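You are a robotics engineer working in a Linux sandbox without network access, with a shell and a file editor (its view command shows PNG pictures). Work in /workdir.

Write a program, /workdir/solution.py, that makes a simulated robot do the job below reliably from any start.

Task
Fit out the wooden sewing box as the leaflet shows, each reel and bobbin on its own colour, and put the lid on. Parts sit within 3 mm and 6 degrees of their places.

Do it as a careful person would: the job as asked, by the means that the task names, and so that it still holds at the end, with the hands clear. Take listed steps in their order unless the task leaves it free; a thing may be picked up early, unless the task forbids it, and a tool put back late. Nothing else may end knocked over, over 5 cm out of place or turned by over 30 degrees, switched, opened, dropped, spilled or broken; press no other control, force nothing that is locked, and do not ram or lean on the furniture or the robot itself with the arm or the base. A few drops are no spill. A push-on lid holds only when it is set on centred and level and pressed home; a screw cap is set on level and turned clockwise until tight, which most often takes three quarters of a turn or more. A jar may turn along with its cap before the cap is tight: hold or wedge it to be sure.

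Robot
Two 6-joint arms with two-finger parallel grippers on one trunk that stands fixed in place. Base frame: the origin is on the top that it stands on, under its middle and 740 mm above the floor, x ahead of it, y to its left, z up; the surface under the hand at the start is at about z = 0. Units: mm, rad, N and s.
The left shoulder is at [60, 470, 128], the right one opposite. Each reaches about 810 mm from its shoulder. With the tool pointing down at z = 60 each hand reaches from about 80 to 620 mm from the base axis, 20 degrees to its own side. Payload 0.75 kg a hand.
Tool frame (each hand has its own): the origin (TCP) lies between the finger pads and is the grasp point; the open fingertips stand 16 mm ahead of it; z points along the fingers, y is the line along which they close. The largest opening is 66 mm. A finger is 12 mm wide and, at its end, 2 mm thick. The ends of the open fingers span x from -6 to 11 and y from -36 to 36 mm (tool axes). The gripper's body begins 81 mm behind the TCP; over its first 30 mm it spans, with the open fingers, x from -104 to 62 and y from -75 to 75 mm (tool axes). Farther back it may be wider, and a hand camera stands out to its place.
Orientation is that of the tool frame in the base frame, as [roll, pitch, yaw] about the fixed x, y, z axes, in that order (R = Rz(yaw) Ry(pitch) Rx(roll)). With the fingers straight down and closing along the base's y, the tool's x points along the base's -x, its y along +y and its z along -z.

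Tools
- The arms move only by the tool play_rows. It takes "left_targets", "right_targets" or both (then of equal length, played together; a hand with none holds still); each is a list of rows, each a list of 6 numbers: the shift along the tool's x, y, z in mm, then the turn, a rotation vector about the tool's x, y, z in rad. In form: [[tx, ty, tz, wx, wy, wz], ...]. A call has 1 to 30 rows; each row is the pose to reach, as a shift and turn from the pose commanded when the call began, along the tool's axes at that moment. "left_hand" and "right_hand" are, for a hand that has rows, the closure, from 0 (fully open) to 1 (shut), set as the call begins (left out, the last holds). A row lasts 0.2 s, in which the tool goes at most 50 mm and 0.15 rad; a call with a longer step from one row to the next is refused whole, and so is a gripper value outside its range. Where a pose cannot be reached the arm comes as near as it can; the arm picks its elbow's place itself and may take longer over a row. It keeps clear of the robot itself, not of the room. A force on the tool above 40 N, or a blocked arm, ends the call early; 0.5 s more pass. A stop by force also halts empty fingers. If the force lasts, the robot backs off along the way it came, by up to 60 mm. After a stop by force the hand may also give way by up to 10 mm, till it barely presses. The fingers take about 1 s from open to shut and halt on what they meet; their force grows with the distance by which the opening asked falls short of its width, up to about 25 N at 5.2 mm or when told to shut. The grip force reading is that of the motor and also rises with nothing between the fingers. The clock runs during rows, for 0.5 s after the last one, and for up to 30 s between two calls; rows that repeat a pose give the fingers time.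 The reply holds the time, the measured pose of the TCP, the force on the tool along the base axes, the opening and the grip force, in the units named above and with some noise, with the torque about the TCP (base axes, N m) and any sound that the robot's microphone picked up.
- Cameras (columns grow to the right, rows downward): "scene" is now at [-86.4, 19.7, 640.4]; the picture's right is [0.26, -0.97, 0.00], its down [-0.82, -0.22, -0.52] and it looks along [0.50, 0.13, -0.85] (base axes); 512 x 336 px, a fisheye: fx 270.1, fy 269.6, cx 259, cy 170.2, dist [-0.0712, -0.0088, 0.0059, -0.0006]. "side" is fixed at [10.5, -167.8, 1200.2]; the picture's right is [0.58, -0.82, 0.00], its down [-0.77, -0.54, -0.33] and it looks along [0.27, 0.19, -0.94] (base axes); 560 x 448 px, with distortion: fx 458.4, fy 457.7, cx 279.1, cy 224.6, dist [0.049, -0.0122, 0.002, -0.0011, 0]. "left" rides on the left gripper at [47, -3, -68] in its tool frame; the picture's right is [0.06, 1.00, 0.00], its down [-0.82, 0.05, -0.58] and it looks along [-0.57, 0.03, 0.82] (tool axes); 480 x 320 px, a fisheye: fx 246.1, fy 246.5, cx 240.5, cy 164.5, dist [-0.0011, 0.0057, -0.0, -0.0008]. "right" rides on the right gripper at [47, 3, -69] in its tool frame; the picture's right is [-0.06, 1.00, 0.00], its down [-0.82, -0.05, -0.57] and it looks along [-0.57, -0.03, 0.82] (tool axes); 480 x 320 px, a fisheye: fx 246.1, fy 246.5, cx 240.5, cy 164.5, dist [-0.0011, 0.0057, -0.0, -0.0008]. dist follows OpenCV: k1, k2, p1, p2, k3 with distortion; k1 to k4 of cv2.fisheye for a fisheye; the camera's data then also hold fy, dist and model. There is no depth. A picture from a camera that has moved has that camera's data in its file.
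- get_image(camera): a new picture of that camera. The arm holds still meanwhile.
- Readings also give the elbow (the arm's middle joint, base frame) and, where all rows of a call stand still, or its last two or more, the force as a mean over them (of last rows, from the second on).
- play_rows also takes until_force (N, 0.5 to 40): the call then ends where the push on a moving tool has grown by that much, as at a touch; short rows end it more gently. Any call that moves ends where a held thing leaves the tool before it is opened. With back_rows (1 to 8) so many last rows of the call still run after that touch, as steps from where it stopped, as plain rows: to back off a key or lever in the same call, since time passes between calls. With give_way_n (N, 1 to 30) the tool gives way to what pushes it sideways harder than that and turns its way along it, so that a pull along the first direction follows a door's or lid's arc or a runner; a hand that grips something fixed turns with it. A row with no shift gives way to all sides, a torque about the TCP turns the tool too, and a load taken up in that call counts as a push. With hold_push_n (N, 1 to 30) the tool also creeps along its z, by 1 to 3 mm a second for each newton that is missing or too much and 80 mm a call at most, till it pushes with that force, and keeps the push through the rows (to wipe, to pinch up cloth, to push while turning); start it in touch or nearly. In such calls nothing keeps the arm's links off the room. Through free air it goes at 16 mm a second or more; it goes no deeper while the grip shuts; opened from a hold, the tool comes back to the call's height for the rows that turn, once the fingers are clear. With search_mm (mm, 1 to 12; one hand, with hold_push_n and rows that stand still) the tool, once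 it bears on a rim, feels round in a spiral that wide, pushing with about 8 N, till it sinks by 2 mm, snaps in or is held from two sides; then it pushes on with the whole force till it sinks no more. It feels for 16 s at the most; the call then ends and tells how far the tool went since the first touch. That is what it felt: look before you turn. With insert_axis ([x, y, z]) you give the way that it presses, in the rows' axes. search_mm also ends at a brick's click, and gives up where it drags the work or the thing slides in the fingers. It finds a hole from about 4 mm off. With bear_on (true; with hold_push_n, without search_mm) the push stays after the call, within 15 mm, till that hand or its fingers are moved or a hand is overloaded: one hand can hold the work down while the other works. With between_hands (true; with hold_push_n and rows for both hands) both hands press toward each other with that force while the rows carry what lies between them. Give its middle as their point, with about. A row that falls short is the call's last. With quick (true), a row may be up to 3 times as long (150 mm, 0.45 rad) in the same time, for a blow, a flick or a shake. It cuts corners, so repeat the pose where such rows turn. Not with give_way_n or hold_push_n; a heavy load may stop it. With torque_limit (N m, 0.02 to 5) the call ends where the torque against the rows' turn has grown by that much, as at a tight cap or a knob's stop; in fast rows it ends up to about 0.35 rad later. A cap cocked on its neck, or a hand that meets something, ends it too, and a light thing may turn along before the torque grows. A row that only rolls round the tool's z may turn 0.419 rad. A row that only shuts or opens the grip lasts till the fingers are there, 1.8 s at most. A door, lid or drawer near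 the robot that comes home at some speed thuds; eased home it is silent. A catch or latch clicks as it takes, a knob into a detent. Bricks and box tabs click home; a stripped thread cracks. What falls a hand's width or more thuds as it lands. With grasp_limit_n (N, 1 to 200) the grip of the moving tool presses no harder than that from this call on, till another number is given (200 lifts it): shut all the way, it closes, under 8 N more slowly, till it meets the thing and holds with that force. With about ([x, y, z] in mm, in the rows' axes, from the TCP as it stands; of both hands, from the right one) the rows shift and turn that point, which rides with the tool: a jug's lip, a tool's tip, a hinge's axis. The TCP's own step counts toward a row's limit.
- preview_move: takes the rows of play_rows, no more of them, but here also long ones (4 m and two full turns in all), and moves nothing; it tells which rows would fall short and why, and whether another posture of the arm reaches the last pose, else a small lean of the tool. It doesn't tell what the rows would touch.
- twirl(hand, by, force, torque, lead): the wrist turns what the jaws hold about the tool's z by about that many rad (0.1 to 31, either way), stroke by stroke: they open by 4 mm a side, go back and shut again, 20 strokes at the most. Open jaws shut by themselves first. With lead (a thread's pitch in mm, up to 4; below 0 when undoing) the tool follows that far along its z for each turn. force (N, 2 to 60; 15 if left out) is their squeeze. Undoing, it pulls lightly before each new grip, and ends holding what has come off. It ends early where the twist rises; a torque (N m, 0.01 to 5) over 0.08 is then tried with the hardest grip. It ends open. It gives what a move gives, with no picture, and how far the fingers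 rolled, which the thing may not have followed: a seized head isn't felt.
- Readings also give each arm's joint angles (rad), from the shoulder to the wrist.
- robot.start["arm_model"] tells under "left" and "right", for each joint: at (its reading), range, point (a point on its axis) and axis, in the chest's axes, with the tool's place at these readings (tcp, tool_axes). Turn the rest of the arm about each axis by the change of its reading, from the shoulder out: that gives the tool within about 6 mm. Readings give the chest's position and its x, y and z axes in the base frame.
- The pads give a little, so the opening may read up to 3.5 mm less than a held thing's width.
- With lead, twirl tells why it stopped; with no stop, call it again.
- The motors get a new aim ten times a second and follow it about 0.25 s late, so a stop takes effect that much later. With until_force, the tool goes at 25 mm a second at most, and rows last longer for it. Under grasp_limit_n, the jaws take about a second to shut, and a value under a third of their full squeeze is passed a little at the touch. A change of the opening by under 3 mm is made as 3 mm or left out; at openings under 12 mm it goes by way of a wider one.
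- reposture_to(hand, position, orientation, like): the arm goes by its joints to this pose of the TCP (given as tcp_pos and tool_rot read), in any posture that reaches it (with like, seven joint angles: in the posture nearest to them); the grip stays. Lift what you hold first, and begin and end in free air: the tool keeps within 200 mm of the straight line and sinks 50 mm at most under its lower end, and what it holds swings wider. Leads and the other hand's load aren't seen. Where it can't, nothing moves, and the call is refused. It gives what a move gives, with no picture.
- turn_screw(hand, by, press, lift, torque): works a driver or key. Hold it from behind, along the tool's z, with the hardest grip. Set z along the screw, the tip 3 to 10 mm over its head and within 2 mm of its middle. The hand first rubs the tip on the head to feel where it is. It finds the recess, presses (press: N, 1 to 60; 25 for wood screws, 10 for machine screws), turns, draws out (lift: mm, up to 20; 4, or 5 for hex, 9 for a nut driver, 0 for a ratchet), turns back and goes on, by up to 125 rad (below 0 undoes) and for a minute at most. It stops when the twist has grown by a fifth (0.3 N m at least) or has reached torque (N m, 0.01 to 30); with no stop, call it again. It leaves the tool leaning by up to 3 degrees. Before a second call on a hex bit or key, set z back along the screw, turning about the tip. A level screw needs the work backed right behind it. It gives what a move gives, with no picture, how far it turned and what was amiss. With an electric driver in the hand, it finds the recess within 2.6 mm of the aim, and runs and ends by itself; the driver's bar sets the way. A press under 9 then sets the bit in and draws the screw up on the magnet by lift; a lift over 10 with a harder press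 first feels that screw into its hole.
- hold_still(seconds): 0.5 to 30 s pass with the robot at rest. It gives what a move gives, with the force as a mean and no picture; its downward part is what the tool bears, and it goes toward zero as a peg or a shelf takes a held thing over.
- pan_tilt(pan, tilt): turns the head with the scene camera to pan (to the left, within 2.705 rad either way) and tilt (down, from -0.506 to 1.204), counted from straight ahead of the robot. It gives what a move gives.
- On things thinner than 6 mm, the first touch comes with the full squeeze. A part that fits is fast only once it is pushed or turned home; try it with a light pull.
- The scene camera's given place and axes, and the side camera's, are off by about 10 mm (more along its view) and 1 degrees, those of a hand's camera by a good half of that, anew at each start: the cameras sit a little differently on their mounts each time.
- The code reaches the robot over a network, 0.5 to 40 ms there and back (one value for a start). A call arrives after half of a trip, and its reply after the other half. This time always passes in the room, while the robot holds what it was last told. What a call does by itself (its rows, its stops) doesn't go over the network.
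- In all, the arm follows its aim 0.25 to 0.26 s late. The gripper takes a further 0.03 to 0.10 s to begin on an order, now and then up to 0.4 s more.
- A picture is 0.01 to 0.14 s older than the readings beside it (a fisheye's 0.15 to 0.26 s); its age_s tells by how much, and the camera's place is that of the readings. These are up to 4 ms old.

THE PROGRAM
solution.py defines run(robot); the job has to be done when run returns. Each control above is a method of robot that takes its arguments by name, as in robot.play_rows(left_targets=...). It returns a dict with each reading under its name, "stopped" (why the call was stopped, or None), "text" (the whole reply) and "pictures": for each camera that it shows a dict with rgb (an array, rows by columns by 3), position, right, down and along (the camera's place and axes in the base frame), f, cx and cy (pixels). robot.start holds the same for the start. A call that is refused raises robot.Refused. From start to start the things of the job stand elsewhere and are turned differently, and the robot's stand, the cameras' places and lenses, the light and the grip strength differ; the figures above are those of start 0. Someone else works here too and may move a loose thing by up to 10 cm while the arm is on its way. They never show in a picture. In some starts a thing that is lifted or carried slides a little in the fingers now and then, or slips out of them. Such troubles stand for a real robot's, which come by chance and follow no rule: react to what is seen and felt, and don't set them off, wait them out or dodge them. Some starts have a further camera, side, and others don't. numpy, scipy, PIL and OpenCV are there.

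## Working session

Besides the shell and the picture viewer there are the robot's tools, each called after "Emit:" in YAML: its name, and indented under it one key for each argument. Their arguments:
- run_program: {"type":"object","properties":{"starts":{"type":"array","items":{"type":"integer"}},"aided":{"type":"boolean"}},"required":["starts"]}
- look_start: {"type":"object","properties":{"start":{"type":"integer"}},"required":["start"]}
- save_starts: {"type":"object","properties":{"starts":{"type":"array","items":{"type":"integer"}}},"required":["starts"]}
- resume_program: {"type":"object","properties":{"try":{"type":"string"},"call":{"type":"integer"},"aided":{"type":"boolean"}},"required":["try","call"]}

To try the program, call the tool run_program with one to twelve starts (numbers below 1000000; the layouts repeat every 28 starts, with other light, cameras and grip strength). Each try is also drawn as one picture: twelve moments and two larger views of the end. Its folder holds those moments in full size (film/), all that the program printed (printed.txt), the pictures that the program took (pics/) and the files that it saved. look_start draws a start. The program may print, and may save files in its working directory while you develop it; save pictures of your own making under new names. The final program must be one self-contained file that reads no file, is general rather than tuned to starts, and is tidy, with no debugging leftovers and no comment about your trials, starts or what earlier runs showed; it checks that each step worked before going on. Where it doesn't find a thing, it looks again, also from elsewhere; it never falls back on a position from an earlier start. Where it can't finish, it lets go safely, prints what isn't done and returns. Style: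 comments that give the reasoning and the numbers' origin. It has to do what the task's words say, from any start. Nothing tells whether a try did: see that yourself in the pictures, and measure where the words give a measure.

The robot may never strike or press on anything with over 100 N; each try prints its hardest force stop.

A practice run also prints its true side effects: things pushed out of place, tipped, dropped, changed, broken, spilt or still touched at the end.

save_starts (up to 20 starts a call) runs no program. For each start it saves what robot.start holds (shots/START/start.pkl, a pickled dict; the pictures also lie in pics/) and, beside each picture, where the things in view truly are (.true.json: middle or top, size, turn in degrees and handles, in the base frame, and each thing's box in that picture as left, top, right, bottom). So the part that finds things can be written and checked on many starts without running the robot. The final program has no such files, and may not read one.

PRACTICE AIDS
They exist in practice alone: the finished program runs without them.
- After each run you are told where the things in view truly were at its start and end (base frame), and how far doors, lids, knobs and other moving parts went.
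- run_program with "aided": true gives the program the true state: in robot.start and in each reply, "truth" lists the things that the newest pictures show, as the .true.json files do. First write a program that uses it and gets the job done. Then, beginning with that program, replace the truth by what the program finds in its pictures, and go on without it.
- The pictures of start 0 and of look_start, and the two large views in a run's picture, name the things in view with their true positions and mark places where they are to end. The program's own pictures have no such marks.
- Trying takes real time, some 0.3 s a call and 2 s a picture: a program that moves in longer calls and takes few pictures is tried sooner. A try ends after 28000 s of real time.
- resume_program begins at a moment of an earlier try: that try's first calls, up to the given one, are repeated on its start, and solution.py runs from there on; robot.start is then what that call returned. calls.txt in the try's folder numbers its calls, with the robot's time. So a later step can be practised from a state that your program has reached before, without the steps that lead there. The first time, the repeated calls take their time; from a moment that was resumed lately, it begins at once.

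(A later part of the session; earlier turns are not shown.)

```bash
cd /workdir; ls; wc -l src/*.py; cat build; cat devhead.py devtail.py; cat src/a_geom.py
```

```text
build
common.py
dev.py
devhead.py
devtail.py
exp1.py
exp2.py
exp3.py
exp4.py
exp5.py
exp6.py
exp7.py
exp8.py
explib.py
explib2.py
pics
py
runs
shots
solution.py
src
start0
tmp
   142 src/a_geom.py
   169 src/b_shape.py
   140 src/c_fit.py
    60 src/d_chain.py
   194 src/e_things.py
   281 src/f_arm.py
    39 src/g_box.py
   152 src/g_match.py
   106 src/h_room.py
   184 src/i_plan.py
   165 src/j_worker.py
   382 src/k_find.py
   331 src/l_job.py
  2345 total
#!/bin/bash
cd /workdir; cat devhead.py src/[a-y]_*.py $1 devtail.py > solution.py; python -c "import ast;ast.parse(open('solution.py').read())"; python -m pyflakes solution.py 2>/dev/null | grep -v "imported but\|redefinition"
import pickle,time,sys
import numpy as np
np.set_printoptions(suppress=True,linewidth=200,precision=1)
LOG=[];TAG=[''];NOTES=[]
def note(*a):
    s=' '.join('%.2f'%x if isinstance(x,(float,np.floating)) else str(x).replace('np.float64','') for x in a);NOTES.append('%3d '%len(LOG)+s)

_look=Arm.look
def look_logged(a):
    real=a.robot
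    class F:
        def get_image(s,camera): s.o=real.get_image(camera=camera);return s.o
        def play_rows(s,**k): return real.play_rows(**k)
    f=a.robot=F()
    try: v=_look(a)
    finally: a.robot=real
    p=dict(f.o['pictures'][a.side]);p['rgb']=cv2.imencode('.jpg',p['rgb'],[1,97,cv2.IMWRITE_JPEG_SAMPLING_FACTOR,cv2.IMWRITE_JPEG_SAMPLING_FACTOR_444])[1]
    J=JOB[0]
    LOG.append(dict(side=a.side,pic=p,tag=TAG[0],q=a.q,aim=a.aim,width=a.width,x=a.rig.x.copy(),tweak=a.tweak,force=a.force,truth=f.o.get('truth'),hold=a.hold,held=a.held and a.held.name,
        things=[(t.name,t.T) for t in (J.room.rack,J.room.board,J.room.leaflet,*J.room.kit)],seated=[t.seated for t in J.room.kit],walls={k:w.T for k,w in J.room.walls.items()},other=(a.mate.q,a.mate.width)));return v
Arm.look=look_logged;JOB=[]
_hv=Finder.head_view
HEAD=[]
def hv(s):
    v=_hv(s);HEAD.append(copy.copy(v));HEAD[-1].smooth=HEAD[-1].others=None;HEAD[-1]=HEAD[-1].__dict__;return v
Finder.head_view=hv
_init=Worker.__init__
def init_logged(s,robot): _init(s,robot);JOB.append(s)
Worker.__init__=init_logged
def from_truth(room,tr):
    by={t.name:t for t in room.kit}
    for t in tr:
        n=t['name'];c=np.array(t['centre'],float);yaw=t['yaw']*DEG
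        if 'box' in n: room.rig.put_box(flat_pose(c[0],c[1],0,yaw),5);continue
        if n=='long divider':
            T=flat_pose(c[0],c[1],8,yaw);by[n].T=T;room.rack.T=T@flat_pose(0,32,-8)
            for th,y in zip(room.kit[1:3],(32,64)): th.T=T@flat_pose(0,y)
            continue
        if n=='short divider': continue
        th=by[n.replace(' cotton','').replace(' plastic','').replace('round ','').replace('silver ','')]
        R=rot((0,0,yaw))@rot((0,t.get('tilt',0)*DEG,0));th.T=pose(c-R[:,2]*th.shape.height/2,R)
    a,b=by['red bobbin'].T[:3,3],by['blue bobbin'].T[:3,3];d=b-a;m=(a+b)/2
    room.board.T=flat_pose(m[0],m[1],0,np.arctan2(d[1],d[0])-np.pi/2)@flat_pose(-8,0)
_run=globals().get('run')
def run(robot):
    t0=time.process_time()
    try: (globals().get('run2') or _run)(robot)
    finally:
        pickle.dump(dict(log=LOG,head=HEAD,start=robot.start),open('log.pkl','wb'));open('notes.txt','w').write('\n'.join(NOTES)+'\n');print('cpu',round(time.process_time()-t0),'pictures',len(LOG))
import copy
import itertools

import cv2
import numpy as np
from scipy.optimize import least_squares
from scipy.spatial.transform import Rotation

# ----------------------------------------------------------------------------------------------
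# Poses (4 x 4 matrices, mm and rad) and cameras
# ----------------------------------------------------------------------------------------------
UP = np.array([0.0, 0.0, 1.0])
DEG = np.pi / 180
norm = np.linalg.norm


def unit(v):
    return v / np.maximum(norm(v, axis=-1, keepdims=True), 1e-12)


def wrap(angle, period=2 * np.pi):
    return (angle + period / 2) % period - period / 2


def rot(w):
    return cv2.Rodrigues(np.array(w, float))[0]


def rotvec(R):
    return Rotation.from_matrix(R[:3, :3]).as_rotvec()


def pose(p=(0, 0, 0), R=None):
    T = np.eye(4)
    T[:3, 3] = p
    if R is not None:
        T[:3, :3] = R
    return T


def flat_pose(x, y, z=0.0, yaw=0.0):
    return pose((x, y, z), rot((0, 0, yaw)))


def inv(T):
    return pose(-T[:3, :3].T @ T[:3, 3], T[:3, :3].T)


def apply(T, P):
    return np.asarray(P, float) @ T[:3, :3].T + T[:3, 3]


def step(T, d):
    """T shifted by d[:3] and turned by d[3:] about its own origin, along the outer axes."""
    return pose(T[:3, 3] + d[:3], rot(d[3:]) @ T[:3, :3])


def gap(A, B):
    """The d for which step(B, d) is A."""
    return np.r_[A[:3, 3] - B[:3, 3], rotvec(A[:3, :3] @ B[:3, :3].T)]


def shifted(T, v):
    return pose(T[:3, 3] + v, T[:3, :3])


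def raised(T, dz):
    return shifted(T, UP * dz)


def heading(T):
    return np.arctan2(T[1, 0], T[0, 0])


def lean(T):
    return np.arccos(np.clip(T[2, 2], -1, 1))


def skew(v):
    return np.array([[0, -v[2], v[1]], [v[2], 0, -v[0]], [-v[1], v[0], 0]])


class View:
    """One picture of a fisheye camera, with the best knowledge T of where the camera was."""

    def __init__(self, picture):
        self.rgb = np.asarray(picture["rgb"])
        self.h, self.w = self.rgb.shape[:2]
        self.focal = np.array([picture["f"], picture["fy"]], float)
        self.f = self.focal[0]
        self.centre = np.array([picture["cx"], picture["cy"]], float)
        self.dist = np.array(picture["dist"], float)
        u, _, vt = np.linalg.svd(np.stack([picture[k] for k in ("right", "down", "along")], 1))
        self.T = pose(picture["position"], u @ vt)
        self.box_seen = self.sharp = None
        self.smooth = cv2.GaussianBlur(self.rgb.astype(np.float32), (0, 0), 0.6)
        # The lens's image circle ends about 1.1 rad off the axis.
        rows, cols = np.mgrid[:self.h, :self.w]
        self.free = np.hypot(cols - self.centre[0], rows - self.centre[1]) < 1.07 * self.bend(1.07) * self.f

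    def bend(self, angle):
        a2, k = angle * angle, self.dist
        return 1 + a2 * (k[0] + a2 * (k[1] + a2 * (k[2] + a2 * k[3])))

    def pixels(self, Q):
        """Pixels of points given in the camera's own axes."""
        r = np.maximum(np.hypot(Q[..., 0], Q[..., 1]), 1e-9)
        angle = np.minimum(np.arctan2(r, Q[..., 2]), 1.5)
        return Q[..., :2] * (angle * self.bend(angle) / r)[..., None] * self.focal + self.centre

    def project(self, P):
        return self.pixels(apply(inv(self.T), P))

    def rays(self, uv):
        """Unit rays of pixels, in the camera's own axes."""
        xy = (np.asarray(uv, float) - self.centre) / self.focal
        r = np.maximum(norm(xy, axis=-1), 1e-9)
        angle = r
        for _ in range(6):
            angle = r / self.bend(angle)
        return np.concatenate([xy * (np.sin(angle) / r)[..., None], np.cos(angle)[..., None]], -1)

    def on_level(self, uv, z):
        """Where the rays of pixels meet the level z."""
        d = self.rays(uv) @ self.T[:3, :3].T
        return self.T[:3, 3] + d * ((z - self.T[2, 3]) / np.minimum(d[..., 2:], -1e-3))

    def sees(self, uv, margin=2):
        """Which pixels lie in the picture and are not hidden by the robot."""
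        col, row = np.round(uv[..., 0]).astype(int), np.round(uv[..., 1]).astype(int)
        inside = (col >= margin) & (col < self.w - margin) & (row >= margin) & (row < self.h - margin)
        return inside & self.free[np.clip(row, 0, self.h - 1), np.clip(col, 0, self.w - 1)]

    def sample(self, uv, image=None):
        """Values of the picture at pixels (an array of at most 32000 x 32000 x 2)."""
        image = self.smooth if image is None else image
        uv = uv.astype(np.float32)
        if uv.ndim == 2:
            return self.sample(uv[None], image)[0]
        return cv2.remap(image, uv[..., 0], uv[..., 1], cv2.INTER_LINEAR, borderMode=cv2.BORDER_REPLICATE)
```

```bash
cd /workdir; cat src/d_chain.py src/e_things.py src/f_arm.py
```

```text
# ----------------------------------------------------------------------------------------------
# The arms' geometry (from robot.start["arm_model"] and the task's figures)
# ----------------------------------------------------------------------------------------------
SHOULDER = {"left": np.array([60.0, 470.0, 128.0]), "right": np.array([60.0, -470.0, 128.0])}
ELBOW_OUT, UPPER_ARM, FOREARM, HAND = 59.5, 300.0, 300.0, 199.8
# Of the seven readings the third is idle, and the left arm counts its turns about z the other way.
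JOINTS = [0, 1, 3, 4, 5, 6]
SENSE = {"left": np.array([-1, 1, 1, -1, 1, -1]), "right": np.ones(6)}
# The joints' ranges, less a margin for the lead that the aim needs. Past 1.34 rad toward the
# middle the robot holds its waist back for its own safety; the elbow and the wrist stay bent.
RANGE = {"left": np.array([[-1.32, -1.73, 0.36, -2.97, 0.2, -2.97], [1.2, 1.14, 3.0, 2.97, 2.14, 2.97]]),
         "right": np.array([[-1.2, -1.73, 0.36, -2.97, 0.2, -2.97], [1.32, 1.14, 3.0, 2.97, 2.14, 2.97]])}
CAMERA = {"left": pose((47, -3, -68.85), rot((-0.4903, -0.4616, 1.4586))),
          "right": pose((47, 2.9, -68.5), rot((-0.4689, -0.4979, 1.5734)))}


def chain(side, q):
    """The tool's pose, and a point on each joint's axis with that axis."""
    R, p, points, axes = np.eye(3), SHOULDER[side], [], []
    links = ((0, 0, 0), (ELBOW_OUT, 0, UPPER_ARM), (0, 0, FOREARM), (0, 0, 0), (0, 0, 0), (0, 0, HAND))
    for angle, k, link in zip(q, (2, 1, 1, 2, 1, 2), links):
        points.append(p)
        axes.append(R[:, k])
        R = R @ rot(np.eye(3)[k] * angle)
        p = p + R @ link
    return pose(p, R), np.array(points), np.array(axes)


def jacobian(side, q, point):
    """How a point that rides with the tool shifts, and the tool turns, with each joint."""
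    _, points, axes = chain(side, q)
    return np.c_[np.cross(axes, point - points), axes].T


def joints_for(side, T):
    """The elbow-up joint angles for one or many tool poses; NaN where the wrist is out of reach."""
    wrist = T[..., :3, 3] - HAND * T[..., :3, 2] - SHOULDER[side]
    out, high, upper = np.hypot(wrist[..., 0], wrist[..., 1]), wrist[..., 2], np.hypot(ELBOW_OUT, UPPER_ARM)
    cos = (out ** 2 + high ** 2 - upper ** 2 - FOREARM ** 2) / (2 * upper * FOREARM)
    bend, crook = np.arccos(np.where(np.abs(cos) < 1, cos, np.nan)), np.arctan2(ELBOW_OUT, UPPER_ARM)
    waist = np.arctan2(wrist[..., 1], wrist[..., 0])
    shoulder = np.arctan2(out, high) - np.arctan2(FOREARM * np.sin(bend), upper + FOREARM * np.cos(bend)) - crook
    c, s = np.cos(waist)[..., None], np.sin(waist)[..., None]
    x, y, z = c * T[..., 0, :3] + s * T[..., 1, :3], c * T[..., 1, :3] - s * T[..., 0, :3], T[..., 2, :3]
    c, s = np.cos(shoulder + bend + crook)[..., None], np.sin(shoulder + bend + crook)[..., None]
    x, z = c * x - s * z, s * x + c * z
    return np.stack([waist, shoulder, bend + crook, np.arctan2(y[..., 2], x[..., 2]),
                     np.arccos(np.clip(z[..., 2], -1, 1)), np.arctan2(z[..., 1], -z[..., 0])], -1)


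def slack(side, q):
    """How far the joints are from the nearest end of a range; below zero where they are past it."""
    return np.nan_to_num(np.minimum(q - RANGE[side][0], RANGE[side][1] - q).min(-1), nan=-1.0)


def pointing(yaw=0.0, tilt=0.0):
    """The tool's axes: the hand camera looks toward yaw, and the fingers swing that way by tilt."""
    return rot((0, 0, yaw)) @ rot((0, np.pi - tilt, 0))


# ----------------------------------------------------------------------------------------------
# The kit. Sizes in mm, as measured in hand-camera pictures; z = 0 is each thing's underside.
# ----------------------------------------------------------------------------------------------
COLOURS = {"yellow": (200, 160, 45), "green": (72, 114, 65), "blue": (66, 80, 122), "red": (160, 55, 47)}
# Places in the box, as the leaflet shows them: x along it, y toward the side with the reels.
FLOOR, BLOCK_TOP, POST_TOP, LINER_TOP, RIM = 10.3, 38.0, 29.7, 62.1, 67.7
REEL_PEGS = {"yellow": (-68, 44), "green": (68, 44), "blue": (108, 44), "red": (-108, 44)}
BOBBIN_PINS = {"yellow": (19, 63), "green": (-19, 25), "blue": (19, 25), "red": (-19, 63)}
TAPE_RING, CUSHION_RING, NEEDLE_SOCKET, THIMBLE_POST = (88, -44), (-88, -44), (20, -44), (-20, -44)


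def box_shape():
    s, slot = Shape(), 2.15
    s.block((-135, 135), (-91, 91), (2.7, FLOOR), FELT, edges=False).solid((-135, 135), (-91, 91), (0, FLOOR))
    for k in (-1, 1):
        s.block((-140, 140), sorted((k * 90.7, k * 96)), (2.7, RIM), WOOD, 0.5)
        s.block(sorted((k * 134.7, k * 140)), (-90.7, 90.7), (2.7, RIM), WOOD, 0.5)
        for x in ((-134.7, -44 - slot), (-44 + slot, 44 - slot), (44 + slot, 134.7)):
            s.block(x, sorted((k * 86, k * 90.7)), (FLOOR, LINER_TOP), WOOD, 0.5)
        for y in ((-86, -slot), (slot, 86)):
            s.block(sorted((k * 130, k * 134.7)), y, (FLOOR, LINER_TOP), WOOD, 0.5)
        # The slots for the dividers lie in shadow.
        for x in (-44, 44):
            s.block((x - slot, x + slot), sorted((k * 86.1, k * 90.7)), (FLOOR, 59), DIM, 0.5, False)
        s.block(sorted((k * 130.1, k * 134.7)), (-slot, slot), (FLOOR, 59), DIM, 0.5, False)
        for x, y, top in ((130, 86, LINER_TOP), (135, 91, RIM)):
            s.solid((-140, 140), (k * y, k * 96), (0, top)).solid((k * x, k * 140), (-96, 96), (0, top))
    s.block((-38, 38), (6, 82), (FLOOR, BLOCK_TOP), WOOD, 0.45).solid((-38, 38), (6, 82), (0, BLOCK_TOP))
    for colour, (x, y) in REEL_PEGS.items():
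        s.turned(x, y, [(17.1, FLOOR + 0.2), (5.3, FLOOR + 0.2)], COLOURS[colour])
        s.turned(x, y, [(2.8, FLOOR), (2.8, 42.3), (1.6, 43.8), (0, 43.8)], WOOD).post(x, y, (0, 44), 3)
    for colour, (x, y) in BOBBIN_PINS.items():
        s.turned(x, y, [(13.7, BLOCK_TOP + 0.2), (4.3, BLOCK_TOP + 0.2)], COLOURS[colour])
        s.turned(x, y, [(2.3, BLOCK_TOP), (2.3, 50.8), (1.3, 51.8), (0, 51.8)], BRASS).post(x, y, (0, 52), 3)
    for place, inner, outer, top in ((TAPE_RING, 25.35, 29.1, 18.4), (CUSHION_RING, 25.35, 29.1, 18.4),
                                     (NEEDLE_SOCKET, 10.25, 13.45, 30.3)):
        s.turned(*place, [(outer, FLOOR), (outer, top), (inner, top), (inner, FLOOR)], WOOD, 0.45)
        s.post(*place, (0, top), outer)
    s.turned(*THIMBLE_POST, [(11.9, FLOOR), (11.9, POST_TOP), (5, POST_TOP), (5, 46.8), (0, 46.8)], WOOD, 0.5)
    return s.post(*THIMBLE_POST, (0, POST_TOP), 12).post(*THIMBLE_POST, (0, 47), 5)


def rack_shape():
    s, colour = Shape(), (185, 150, 100)
    s.block((-75, 75), (-48, 48), (0, 8), colour, 0.55).solid((-75, 75), (-48, 48), (0, 8))
    for x in (-55, 55):
        for y in ((-48, -34.4), (-29.6, -2.4), (2.4, 29.6), (34.4, 48)):
            s.block((x - 8, x + 8), y, (8, 26), colour, 0.55)
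        s.solid((x - 8, x + 8), (-48, 48), (0, 26))
    return s


def board_shape():
    """The board that the bobbins come on, with its row of pins, row of pegs, post and ring."""
    s, colour = Shape(), (215, 182, 126)
    s.block((-104, 104), (-123, 123), (0, 8), colour, 0.55).solid((-104, 104), (-123, 123), (0, 8))
    for x, y, r, top in [(x, y, 2, top) for x, top in ((8, 24), (71, 22)) for y in (-90, -30, 30, 90)] + [(-61, 27, 3.5, 22)]:
        s.turned(x, y, [(r, 8), (r, top), (0, top)], WOOD, 0.45).post(x, y, (0, top), r + 0.5)
    return s.turned(-62, -22, [(12.7, 8), (12.7, 24), (10.2, 24), (10.2, 8)], WOOD, 0.4).post(-62, -22, (0, 24), 13)


def leaflet_shape():
    """The card, drawn lying flat, with its pictures; LEAFLET_LEAN stands it up, facing along -x."""
    s, dark, pale = Shape(), (115, 85, 50), (165, 135, 105)
    s.block((-208, 208), (4, 305), (-2, 0), PAPER).solid((-208, 208), (0, 305), (-40, 0))
    for u, v, colour in (((-168, -96), (197, 247), dark), ((-33, 37), (197, 247), pale), ((99, 169), (197, 247), pale),
                         ((-168, -96), (109, 159), pale), ((-64, 69), (102, 163), pale), ((99, 169), (109, 159), pale),
                         ((-168, -98), (21, 72), pale), ((-42, 48), (25, 87), dark), ((86, 186), (16, 84), dark),
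                         ((-196, 107), (279, 297), (140, 128, 112))):
        s.block(u, v, (0, 0.01), colour)
    return s


class Part(Shape):
    """A shape that gets picked up and fitted.

    width: between the pads. holds: places (x, z) on it for the pads, the best first.
    gates: the heights above its seat at which it can catch on the box. bite: how far past a gate it is tried.
    drop: how far above its seat it is let go. clear: a score above which a picture surely shows it."""

    def __init__(self, width, height, colour, holds, gates, bite, drop, half_length=0.0):
        super().__init__()
        self.width, self.height, self.holds, self.half_length = width, height, holds, half_length
        self.colour, self.gates, self.bite, self.drop, self.clear = colour, gates, bite, drop, 0.75
        self.round, self.flips, self.topples = not half_length, False, 90 * DEG
        if self.round:
            self.post(0, 0, (0, height), width / 2)

    def outline(self, profile, colour, shade=0.6):
        return self.turned(0, 0, profile, colour, shade)


def reel_shape(colour):
    s = Part(28, 44, colour, [(0, 35), (0, 27)], gates=[33.5], bite=7.5, drop=3)
    s.flips = True
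    for z, k in ((0, 1), (44, -1)):
        s.outline([(3.25, z), (4.4, z)], WOOD).outline([(4.4, z), (11.3, z)], colour)
        s.outline([(11.3, z), (13.9, z + k * 0.5), (13.9, z + k * 3.05), (12.95, z + k * 3.05)], WOOD, 0.7)
    return s.outline([(3.25, 0), (3.25, 44)], DIM).outline([(12.95, 3.05), (12.95, 40.95)], colour, 0.5)


def bobbin_shape(colour):
    s = Part(20.4, 12, colour, [(0, 10)], gates=[13.8], bite=8.5, drop=3)
    s.flips = True
    s.outline([(2.9, 12), (10.15, 12), (10.15, 11), (9.65, 11), (9.65, 1), (10.15, 1)], colour, 0.6)
    return s.outline([(10.15, 1), (10.15, 0), (2.9, 0)], colour, 0.4).outline([(2.9, 0), (2.9, 12)], DIM)


def tape_shape():
    s = Part(48.5, 21, (215, 125, 136), [(0, 18.5)], gates=[8.1], bite=3, drop=5.5)
    s.outline([(0, 0), (22, 0), (24.25, 1.7), (24.25, 17.1), (20.8, 20.5), (7.7, 20.5)], s.colour, 0.7)
    return s.outline([(7.7, 20.5), (7.7, 21), (0, 21)], (215, 205, 185))


def needle_case_shape():
    s = Part(17.5, 50.5, (95, 68, 45), [(0, 40), (0, 31)], gates=[20], bite=9, drop=3)
    s.outline([(0, 0), (7.3, 0), (8.6, 1.5), (8.6, 31), (8.75, 31)], s.colour, 0.7)
    s.outline([(8.75, 31), (8.75, 34)], BRASS, 0.8)
    return s.outline([(8.75, 34), (8.75, 45.8), (7.3, 49), (0, 50.5)], s.colour, 0.7)


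def thimble_shape():
    s = Part(18, 22, (195, 185, 168), [(0, 14)], gates=[17], bite=10, drop=2)
    s.shiny, s.topples, s.clear = True, 96 * DEG, 0.62
    s.outline([(8.3, 0), (9.6, 0), (9.5, 2), (6.5, 20.8), (0, 22)], s.colour, 0.58)
    return s.outline([(8.3, 0), (5.5, 20), (0, 20)], (50, 46, 42))


def pincushion_shape():
    s = Part(48.6, 34.5, (145, 47, 44), [(0, 19.5)], gates=[8.1], bite=3, drop=5)
    s.outline([(0, 0), (12, 0), (17.5, 2.5), (21, 5.5), (23, 9), (24.3, 14), (24.3, 18), (23.6, 22), (22, 27),
               (19.5, 30), (16.5, 32), (12, 33.7), (7.1, 34.5)], s.colour, 0.8)
    return s.outline([(7.1, 34.5), (0, 34.5)], (65, 90, 58))


def divider_shape(half_length, notches, notched_above):
    holds = [(x, 36.5) for x in (0, -20, 20, -35, 35, -55, 55, -66, 66) if not notched_above or abs(abs(x) - 44) > 15]
    colour = (185, 150, 100)
    s = Part(4, 44, colour, holds, gates=[57.4, 51.8], bite=3, drop=2, half_length=half_length)
    whole, cut = ((0, 22), (22, 44)) if notched_above else ((22, 44), (0, 22))
    s.block((-half_length, half_length), (-2, 2), whole, colour, 0.55)
    ends = [-half_length, *[x + k * 2.3 for x in notches for k in (-1, 1)], half_length]
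    for x in zip(ends[::2], ends[1::2]):
        s.block(x, (-2, 2), cut, colour, 0.55)
    return s.solid((-half_length, half_length), (-2, 2), (0, 44))


def lid_shape():
    colour = (200, 150, 90)
    s = Part(28, 36, colour, [(0, 26)], gates=[5.6], bite=3.5, drop=0, half_length=134)
    for k in (-1, 1):
        s.block((-134, 134), sorted((k * 69.9, k * 89.8)), (0, 7), colour, 0.5)
        s.block(sorted((k * 114, k * 134)), (-69.9, 69.9), (0, 7), colour, 0.5)
    s.block((-11, 11), (-69.9, 69.9), (0, 7), colour, 0.5).solid((-134, 134), (-90, 90), (0, 7)).post(0, 0, (0, 37), 14)
    return s.outline([(7, 7), (7, 13.2), (12.4, 19), (14.1, 24), (13.9, 29), (11.2, 34.2), (0, 36)], (75, 45, 28), 0.8)


BOX, RACK, BOARD, LEAFLET, LID = box_shape(), rack_shape(), board_shape(), leaflet_shape(), lid_shape()
LONG_DIVIDER, SHORT_DIVIDER = divider_shape(133.8, (-44, 44), True), divider_shape(89.8, (0,), False)
LEAFLET_LEAN = pose(R=rot((0, 0, -np.pi / 2)) @ rot((60 * DEG, 0, 0)))


class Thing:
    """A shape in the room at the pose T (None while unknown), perhaps with a seat in the box.

    score: how well a hand camera's picture last bore that pose out. last: where it was before it went missing."""

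    def __init__(self, name, shape, seat=None):
        self.name, self.shape, self.seat = name, shape, seat
        self.T, self.score, self.last, self.not_at = None, 0.0, None, []
        self.seated = self.handled = False

    def lose(self):
        self.last = self.last if self.T is None else self.T
        self.T, self.seated, self.score = None, False, 0.0

    @property
    def middle(self):
        return apply(self.T, (0, 0, self.shape.height / 2))


def kit():
    """The things to fit, in the leaflet's order."""
    things = [Thing("long divider", LONG_DIVIDER, flat_pose(0, 0, FLOOR))]
    things += [Thing("short divider", SHORT_DIVIDER, flat_pose(x, 0, FLOOR, np.pi / 2)) for x in (-44, 44)]
    things += [Thing(c + " reel", reel_shape(COLOURS[c]), flat_pose(*p, FLOOR)) for c, p in REEL_PEGS.items()]
    things += [Thing(c + " bobbin", bobbin_shape(COLOURS[c]), flat_pose(*p, BLOCK_TOP)) for c, p in BOBBIN_PINS.items()]
    return things + [Thing("tape measure", tape_shape(), flat_pose(*TAPE_RING, FLOOR)),
                     Thing("needle case", needle_case_shape(), flat_pose(*NEEDLE_SOCKET, FLOOR)),
                     Thing("thimble", thimble_shape(), flat_pose(*THIMBLE_POST, POST_TOP)),
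                     Thing("pincushion", pincushion_shape(), flat_pose(*CUSHION_RING, FLOOR)),
                     Thing("lid", LID, flat_pose(0, 0, LINER_TOP))]


# ----------------------------------------------------------------------------------------------
# Calibration: where the hands truly are
# ----------------------------------------------------------------------------------------------
class Rig:
    """A Kalman filter over what the readings don't tell, fed by pictures of the fingers and the box.

    For each arm: six joint offsets, the error of the camera's mount, a shift of the base; then the
    box's x, y and heading. The first spreads are those that the task gives for these errors."""
    FIRST = {"left": 0, "right": 15}

    def __init__(self):
        arm = [0.015] * 3 + [0.035] * 3 + [4.0] * 3 + [0.008] * 3 + [1.5] * 3
        self.x, self.P = np.zeros(33), np.diag(np.square(arm + arm + [1.0, 1.0, 1.0]))

    def share_of(self, side, x=None):
        return (self.x if x is None else x)[self.FIRST[side]:][:15]

    def tool(self, side, q, x=None):
        x = self.share_of(side, x)
        return shifted(chain(side, q + x[:6])[0], x[12:])

    def joints(self, side, T):
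        """The readings at which the tool is truly at T (one pose or many)."""
        x, T = self.share_of(side), T.copy()
        T[..., :3, 3] -= x[12:]
        return joints_for(side, T) - x[:6]

    def mount(self, side, x=None):
        x = self.share_of(side, x)
        return CAMERA[side] @ pose(x[6:9], rot(x[9:12]))

    def camera(self, side, q, x=None):
        return self.tool(side, q, x) @ self.mount(side, x)

    def box(self, x=None):
        x = self.x if x is None else x
        return flat_pose(x[30], x[31], 0, x[32])

    def put_box(self, T, spread):
        self.x[30:], self.P[30:], self.P[:, 30:] = (*T[:2, 3], heading(T)), 0, 0
        self.loosen_box(spread)

    def loosen_box(self, spread):
        """The box may have slid by this many mm, at its middle or at its ends."""
        self.P[30:, 30:] += np.diag(np.square([spread, spread, spread / 140]))

    def slope(self, misfit, x):
        base = misfit(x)
        return base, np.stack([(misfit(x + d) - base) / 1e-5 for d in np.eye(33) * 1e-5], 1)

    def surprise(self, misfit, noise):
        r, J = self.slope(misfit, self.x)
        return r @ np.linalg.solve(J @ self.P @ J.T + noise, r)

    def learn(self, misfit, noise):
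        """Take in that misfit(x) is zero within the covariance noise."""
        x = self.x
        for _ in range(2):
            r, J = self.slope(misfit, x)
            gain = self.P @ J.T @ np.linalg.inv(J @ self.P @ J.T + noise)
            x = self.x - gain @ (r + J @ (self.x - x))
        keep = np.eye(33) - gain @ J
        self.x, self.P = x, keep @ self.P @ keep.T + gain @ noise @ gain.T


# ----------------------------------------------------------------------------------------------
# One arm
# ----------------------------------------------------------------------------------------------
FULL_OPENING = 66.0
# A finger's corners in the tool's axes, y counted outward from its pad: the blade, then the knuckle.
BLADE = np.array([(8.5, 0, 16.5), (-1.7, 0, 16.5), (8.5, 2, 16.5), (-1.7, 2, 16.5),
                  (-26, 6.8, -50), (19, 5.5, -36), (19, 25.5, -36), (-24, 28, -45)])
KNUCKLE = np.array([(x, y, z) for x, z in ((17, -31), (23, -38), (25, -48), (19, -70), (-26, -70), (-26, -50))
                    for y in (6, 30)])


class Trouble(Exception):
    """A step did not go as planned."""


class Arm:
    def __init__(self, robot, rig, side):
        self.robot, self.rig, self.side = robot, rig, side
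        self.tweak, self.mate, self.plan = np.eye(4), None, None
        # What the hand holds, and that thing's pose in the tool's axes: now, and as first measured.
        self.held, self.hold, self.first_hold = None, np.eye(4), np.eye(4)
        self.read(robot.start)
        self.aim = self.q.copy()
        self.way, self.rested = np.zeros(6), 3

    def read(self, reply):
        """The joints' own readings come in steps of 1.5 mrad; the tool's pose tells their angles more finely."""
        side = self.side
        coarse = np.array(reply[side + "_joint angles"])[JOINTS] * SENSE[side]
        R = Rotation.from_euler("xyz", reply[side + "_tool_rot"]).as_matrix()
        fine = joints_for(side, pose(reply[side + "_tcp_pos"], R))
        self.q = fine if norm(fine - coarse) < 0.03 else coarse
        self.width, self.force = reply[side + "_grip_width"], np.array(reply[side + "_force"])

    @property
    def tool(self):
        return self.tweak @ self.rig.tool(self.side, self.q)

    def joints(self, T):
        return self.rig.joints(self.side, inv(self.tweak) @ T)

    def lag(self, q, way):
        """How far the joints stay off their aim after moving forward (way 1) or back (way -1)."""
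        # In mrad, from the readings. The shoulder's sag and friction grow as the elbow swings out.
        out = ELBOW_OUT * np.cos(q[1]) + UPPER_ARM * np.sin(q[1])
        middle = np.array([0.5, 14 + 0.05 * out, 6.5, 0, 0.5, 0.5])
        half = np.array([2.4, 15.5 + 0.019 * out, 7.3, 2.6, 4.2, 2.6])
        return (middle - half * way) / 1000

    def sync(self):
        """Give the arm an aim outright: rows count from the last aim, which a stop leaves unknown."""
        self.aim = self.q - self.lag(self.q, 0)
        T = chain(self.side, self.aim)[0]
        self.read(self.robot.reposture_to(
            hand=self.side, position=T[:3, 3].tolist(),
            orientation=Rotation.from_matrix(T[:3, :3]).as_euler("xyz").tolist(),
            like=np.insert(self.aim * SENSE[self.side], 2, 0).tolist()))

    def play(self, aims, **options):
        """Aim the joints at each of these angles in turn, a row each."""
        for i in range(0, len(aims), 30):
            part, back = aims[i:i + 30], inv(chain(self.side, self.aim)[0])
            rows = [gap(back @ chain(self.side, q)[0], np.eye(4)).tolist() for q in part]
            reply = self.robot.play_rows(**{self.side + "_targets": rows}, **options)
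            self.read(reply)
            self.mate.read(reply)
            # A picture is up to 0.26 s old and the arm 0.25 s late: three still rows make up for that.
            same = [np.array_equal(q, part[-1]) for q in [self.aim, *part]]
            self.aim, self.rested = part[-1], sum(same) - 1 + (self.rested if all(same) else 0)
            if reply["stopped"] or "out of reach" in reply["text"]:
                self.sync()
                self.mate.sync()
                raise Trouble(reply["stopped"] or "the arm was held back")

    def follow(self, path, speed, rest=0, bias=0.0, **options):
        """Go through closely spaced joint angles, at most speed mm a row, leading each joint by its lag."""
        path = np.array(path)
        if not np.isfinite(path).all():
            raise Trouble("the pose is out of reach")
        poses = [chain(self.side, q)[0] for q in path]
        steps = np.array([gap(b, a) for a, b in zip(poses, poses[1:])])
        cost = np.r_[0, np.cumsum(np.maximum(norm(steps[:, :3], axis=1) / speed, norm(steps[:, 3:], axis=1) / 0.12))]
        at = np.linspace(0, cost[-1], int(cost[-1]) + 2)
        path = np.stack([np.interp(at, cost, path[:, j]) for j in range(6)], 1)
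        aims = [self.aim]
        for before, q in zip(path, path[1:]):
            moves = np.abs(q - before) > 3e-4
            self.way = np.where(moves, np.sign(q - before), self.way)
            aim = q - self.lag(q, self.way) - bias
            d = gap(chain(self.side, aim)[0], chain(self.side, aims[-1])[0])
            n = int(max(norm(d[:3]) / 46, norm(d[3:]) / 0.14)) + 1
            aims += list(np.linspace(aims[-1], aim, n + 1)[1:])
        self.play(aims[1:] + aims[-1:] * rest, **options)

    def line(self, T, speed=30, rest=0, **options):
        """Go straight to T. What the joints now lag by more than expected, they are taken to keep."""
        here = self.tool
        d = gap(T, here)
        n = int(max(norm(d[:3]) / 10, norm(d[3:]) / 0.05)) + 2
        path = self.joints(np.array([step(here, d * k) for k in np.linspace(0, 1, n)]))
        bias = np.clip(self.q - self.aim - self.lag(self.q, self.way), -0.004, 0.004)
        self.follow(path, speed, rest, bias / 2, **options)

    def nudge(self, d, rest=1):
        """Turn the joints by a little; one that goes back first has to take up its friction."""
        way = np.where(np.abs(d) > 3e-4, np.sign(d), self.way)
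        aim = self.aim + d * (np.abs(d) > 3e-4) + 0.8 * (self.lag(self.q, self.way) - self.lag(self.q, way))
        self.way = way
        self.play([aim] * (1 + rest))

    def settle(self, frame, goal, within, half_length=0.0):
        """Bring a frame that rides with the tool over the goal, and a long thing in line with it.

        The waist and the elbow do it, as they take the finest steps, and the last joint for the turn."""
        rows, joints = ([0, 1, 5], [0, 2, 5]) if half_length else ([0, 1], [0, 2])
        for nudges in range(5):
            here = self.tool @ frame
            miss, d = gap(goal, here), np.zeros(6)
            if max(norm(miss[:2]), abs(miss[5]) * half_length) < within:
                break
            d[joints] = np.linalg.solve(jacobian(self.side, self.q, here[:3, 3])[np.ix_(rows, joints)], miss[rows])
            self.nudge(d * (np.abs(d) > within / np.array([900, 900, 900, 900, 900, 300])))
        return nudges > 0

    def sway(self, frame, half_length, size):
        """Sway a long thing across itself, with one end, with the other and along itself, by size mm each way.

        The waist and the wrist do it, which leaves the height and the push as they are."""
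        here, joints = self.tool @ frame, [0, 4, 5]
        rates = jacobian(self.side, self.q, here[:3, 3])[np.ix_([0, 1, 5], joints)]
        start, aims, last = self.aim + 0.8 * self.lag(self.q, self.way), [], np.zeros(6)
        for along, across, turn in ((0, 1, 0), (0, 0.5, 0.5), (0, 0.5, -0.5), (1, 0, 0)):
            d = np.zeros(6)
            d[joints] = np.linalg.solve(rates, [*(here[:2, :2] @ (along, across)), turn / half_length])
            for k in size * np.array([0.25, 0.5, 0.75, 1, 0.67, 0.33, 0, -0.25, -0.5, -0.75, -1, -0.67, -0.33, 0]):
                self.way, last = np.where(np.abs(k * d - last) > 1e-4, np.sign(k * d - last), self.way), k * d
                aims.append(start + last - 0.8 * self.lag(self.q, self.way))
        self.play(aims)

    def dip(self, frame, depth):
        """Lower a frame by turning the shoulder alone: no other joint then adds an error."""
        start = (self.tool @ frame)[:3, 3]
        rate = jacobian(self.side, self.q, start)[2, 1]
        self.nudge(np.eye(6)[1] * depth / 2 / -rate, rest=0)
        for _ in range(2):
            left = depth - start[2] + (self.tool @ frame)[2, 3]
            if left > 1:
                self.nudge(np.eye(6)[1] * min(left, 6) / -rate)

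    def lower(self, T):
        """Go down to T in stages, so that it presses with 15 N at most if something is in the way."""
        start = self.tool
        d = gap(T, start)
        n = int(norm(d[:3]) / 14) + 1
        for k in range(1, n + 1):
            self.line(step(start, d * k / n), 8, rest=1)
            if self.tool[2, 3] > start[2, 3] + d[2] * k / n + 6:
                break

    def reaches(self, T):
        """Whether the robot would let the tool go straight to T: it keeps the arm off its own parts."""
        row = gap(inv(chain(self.side, self.aim)[0]) @ chain(self.side, self.joints(T))[0], np.eye(4))
        return "short by" not in self.robot.preview_move(**{self.side + "_targets": [row.tolist()]})["text"]

    def opened(self, width):
        """The argument that sets the fingers' opening in a move."""
        return {self.side + "_hand": float(np.clip(1 - width / FULL_OPENING, 0, 1))}

    def grip(self, width):
        self.play([self.aim], **self.opened(width))

    def holds(self, part):
        """Whether the opening suits the part: it reads up to 3.5 mm less than what is held."""
        return max(part.width - 5, 1.2) < self.width < part.width + 2

    def fingers(self, points):
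        """Points given for one finger, on both, in the tool's axes."""
        return [(points + (0, self.width / 2, 0)) * (1, k, 1) for k in (-1, 1)]

    def look(self):
        """A picture from the hand's camera, with the fingers masked out."""
        if self.rested < 3:
            self.play([self.aim] * (3 - self.rested))
        view = View(self.robot.get_image(camera=self.side)["pictures"][self.side])
        view.q = joints_for(self.side, view.T @ inv(CAMERA[self.side]))
        view.side, view.T = self.side, self.tweak @ self.rig.camera(self.side, view.q)
        hidden = np.zeros((view.h, view.w), np.uint8)
        for corners in self.fingers(BLADE) + self.fingers(KNUCKLE):
            P = (corners[:, None, None] + np.linspace(0, 1, 5)[:, None] * (corners - corners[:, None])[:, :, None])
            uv = view.pixels(apply(inv(self.rig.mount(self.side)), P.reshape(-1, 3)))
            cv2.fillConvexPoly(hidden, cv2.convexHull(np.round(uv).astype(np.int32)), 1)
        view.lens, view.free = view.free, view.free & (cv2.dilate(hidden, np.ones((3, 3))) == 0)
        return view

    def learn_mount(self, view):
        """Find the camera's place on the hand from the two long edges of each finger's outline."""
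        P, D, change = [], [], []
        for a, b, inward in (((-1.9, 0.05, 16), (-12.85, 3.1, -14), -1), ((8.4, 2.1, 16), (14.3, 15.5, -14), 1)):
            ends = self.fingers(np.array([a, b], float))
            for k, (a, b) in zip((-1, 1), ends):
                P.append(a + np.outer(np.linspace(0.05, 0.9, 25), b - a))
                D.append(np.tile(unit(b - a), (25, 1)))
                change.append(np.tile(k * inward * (tone(TABLE) - tone(BLACK)), (25, 1)))
        own = copy.copy(view)
        own.T, own.free = self.rig.mount(self.side), view.lens
        edges = Edges(own, np.vstack(P), np.vstack(D), np.vstack(change))
        begins = [edges.slid(pose(own.T[:3, 2] * depth), 27) for depth in (-8, 0, 8)]
        fit = max((Fit(lambda T: [edges], np.eye(4), information(5, 0.008), (10, 6, 4, 2), T) for T in begins),
                  key=lambda f: f.share)
        if fit.share > 0.8:
            seen = inv(own.T) @ fit.T
            self.rig.learn(lambda x: gap(self.rig.mount(self.side, x) @ seen, np.eye(4)),
                           np.linalg.inv(fit.info + information(50, 0.1)) + np.linalg.inv(information(0.3, 0.001)))
        return fit
```

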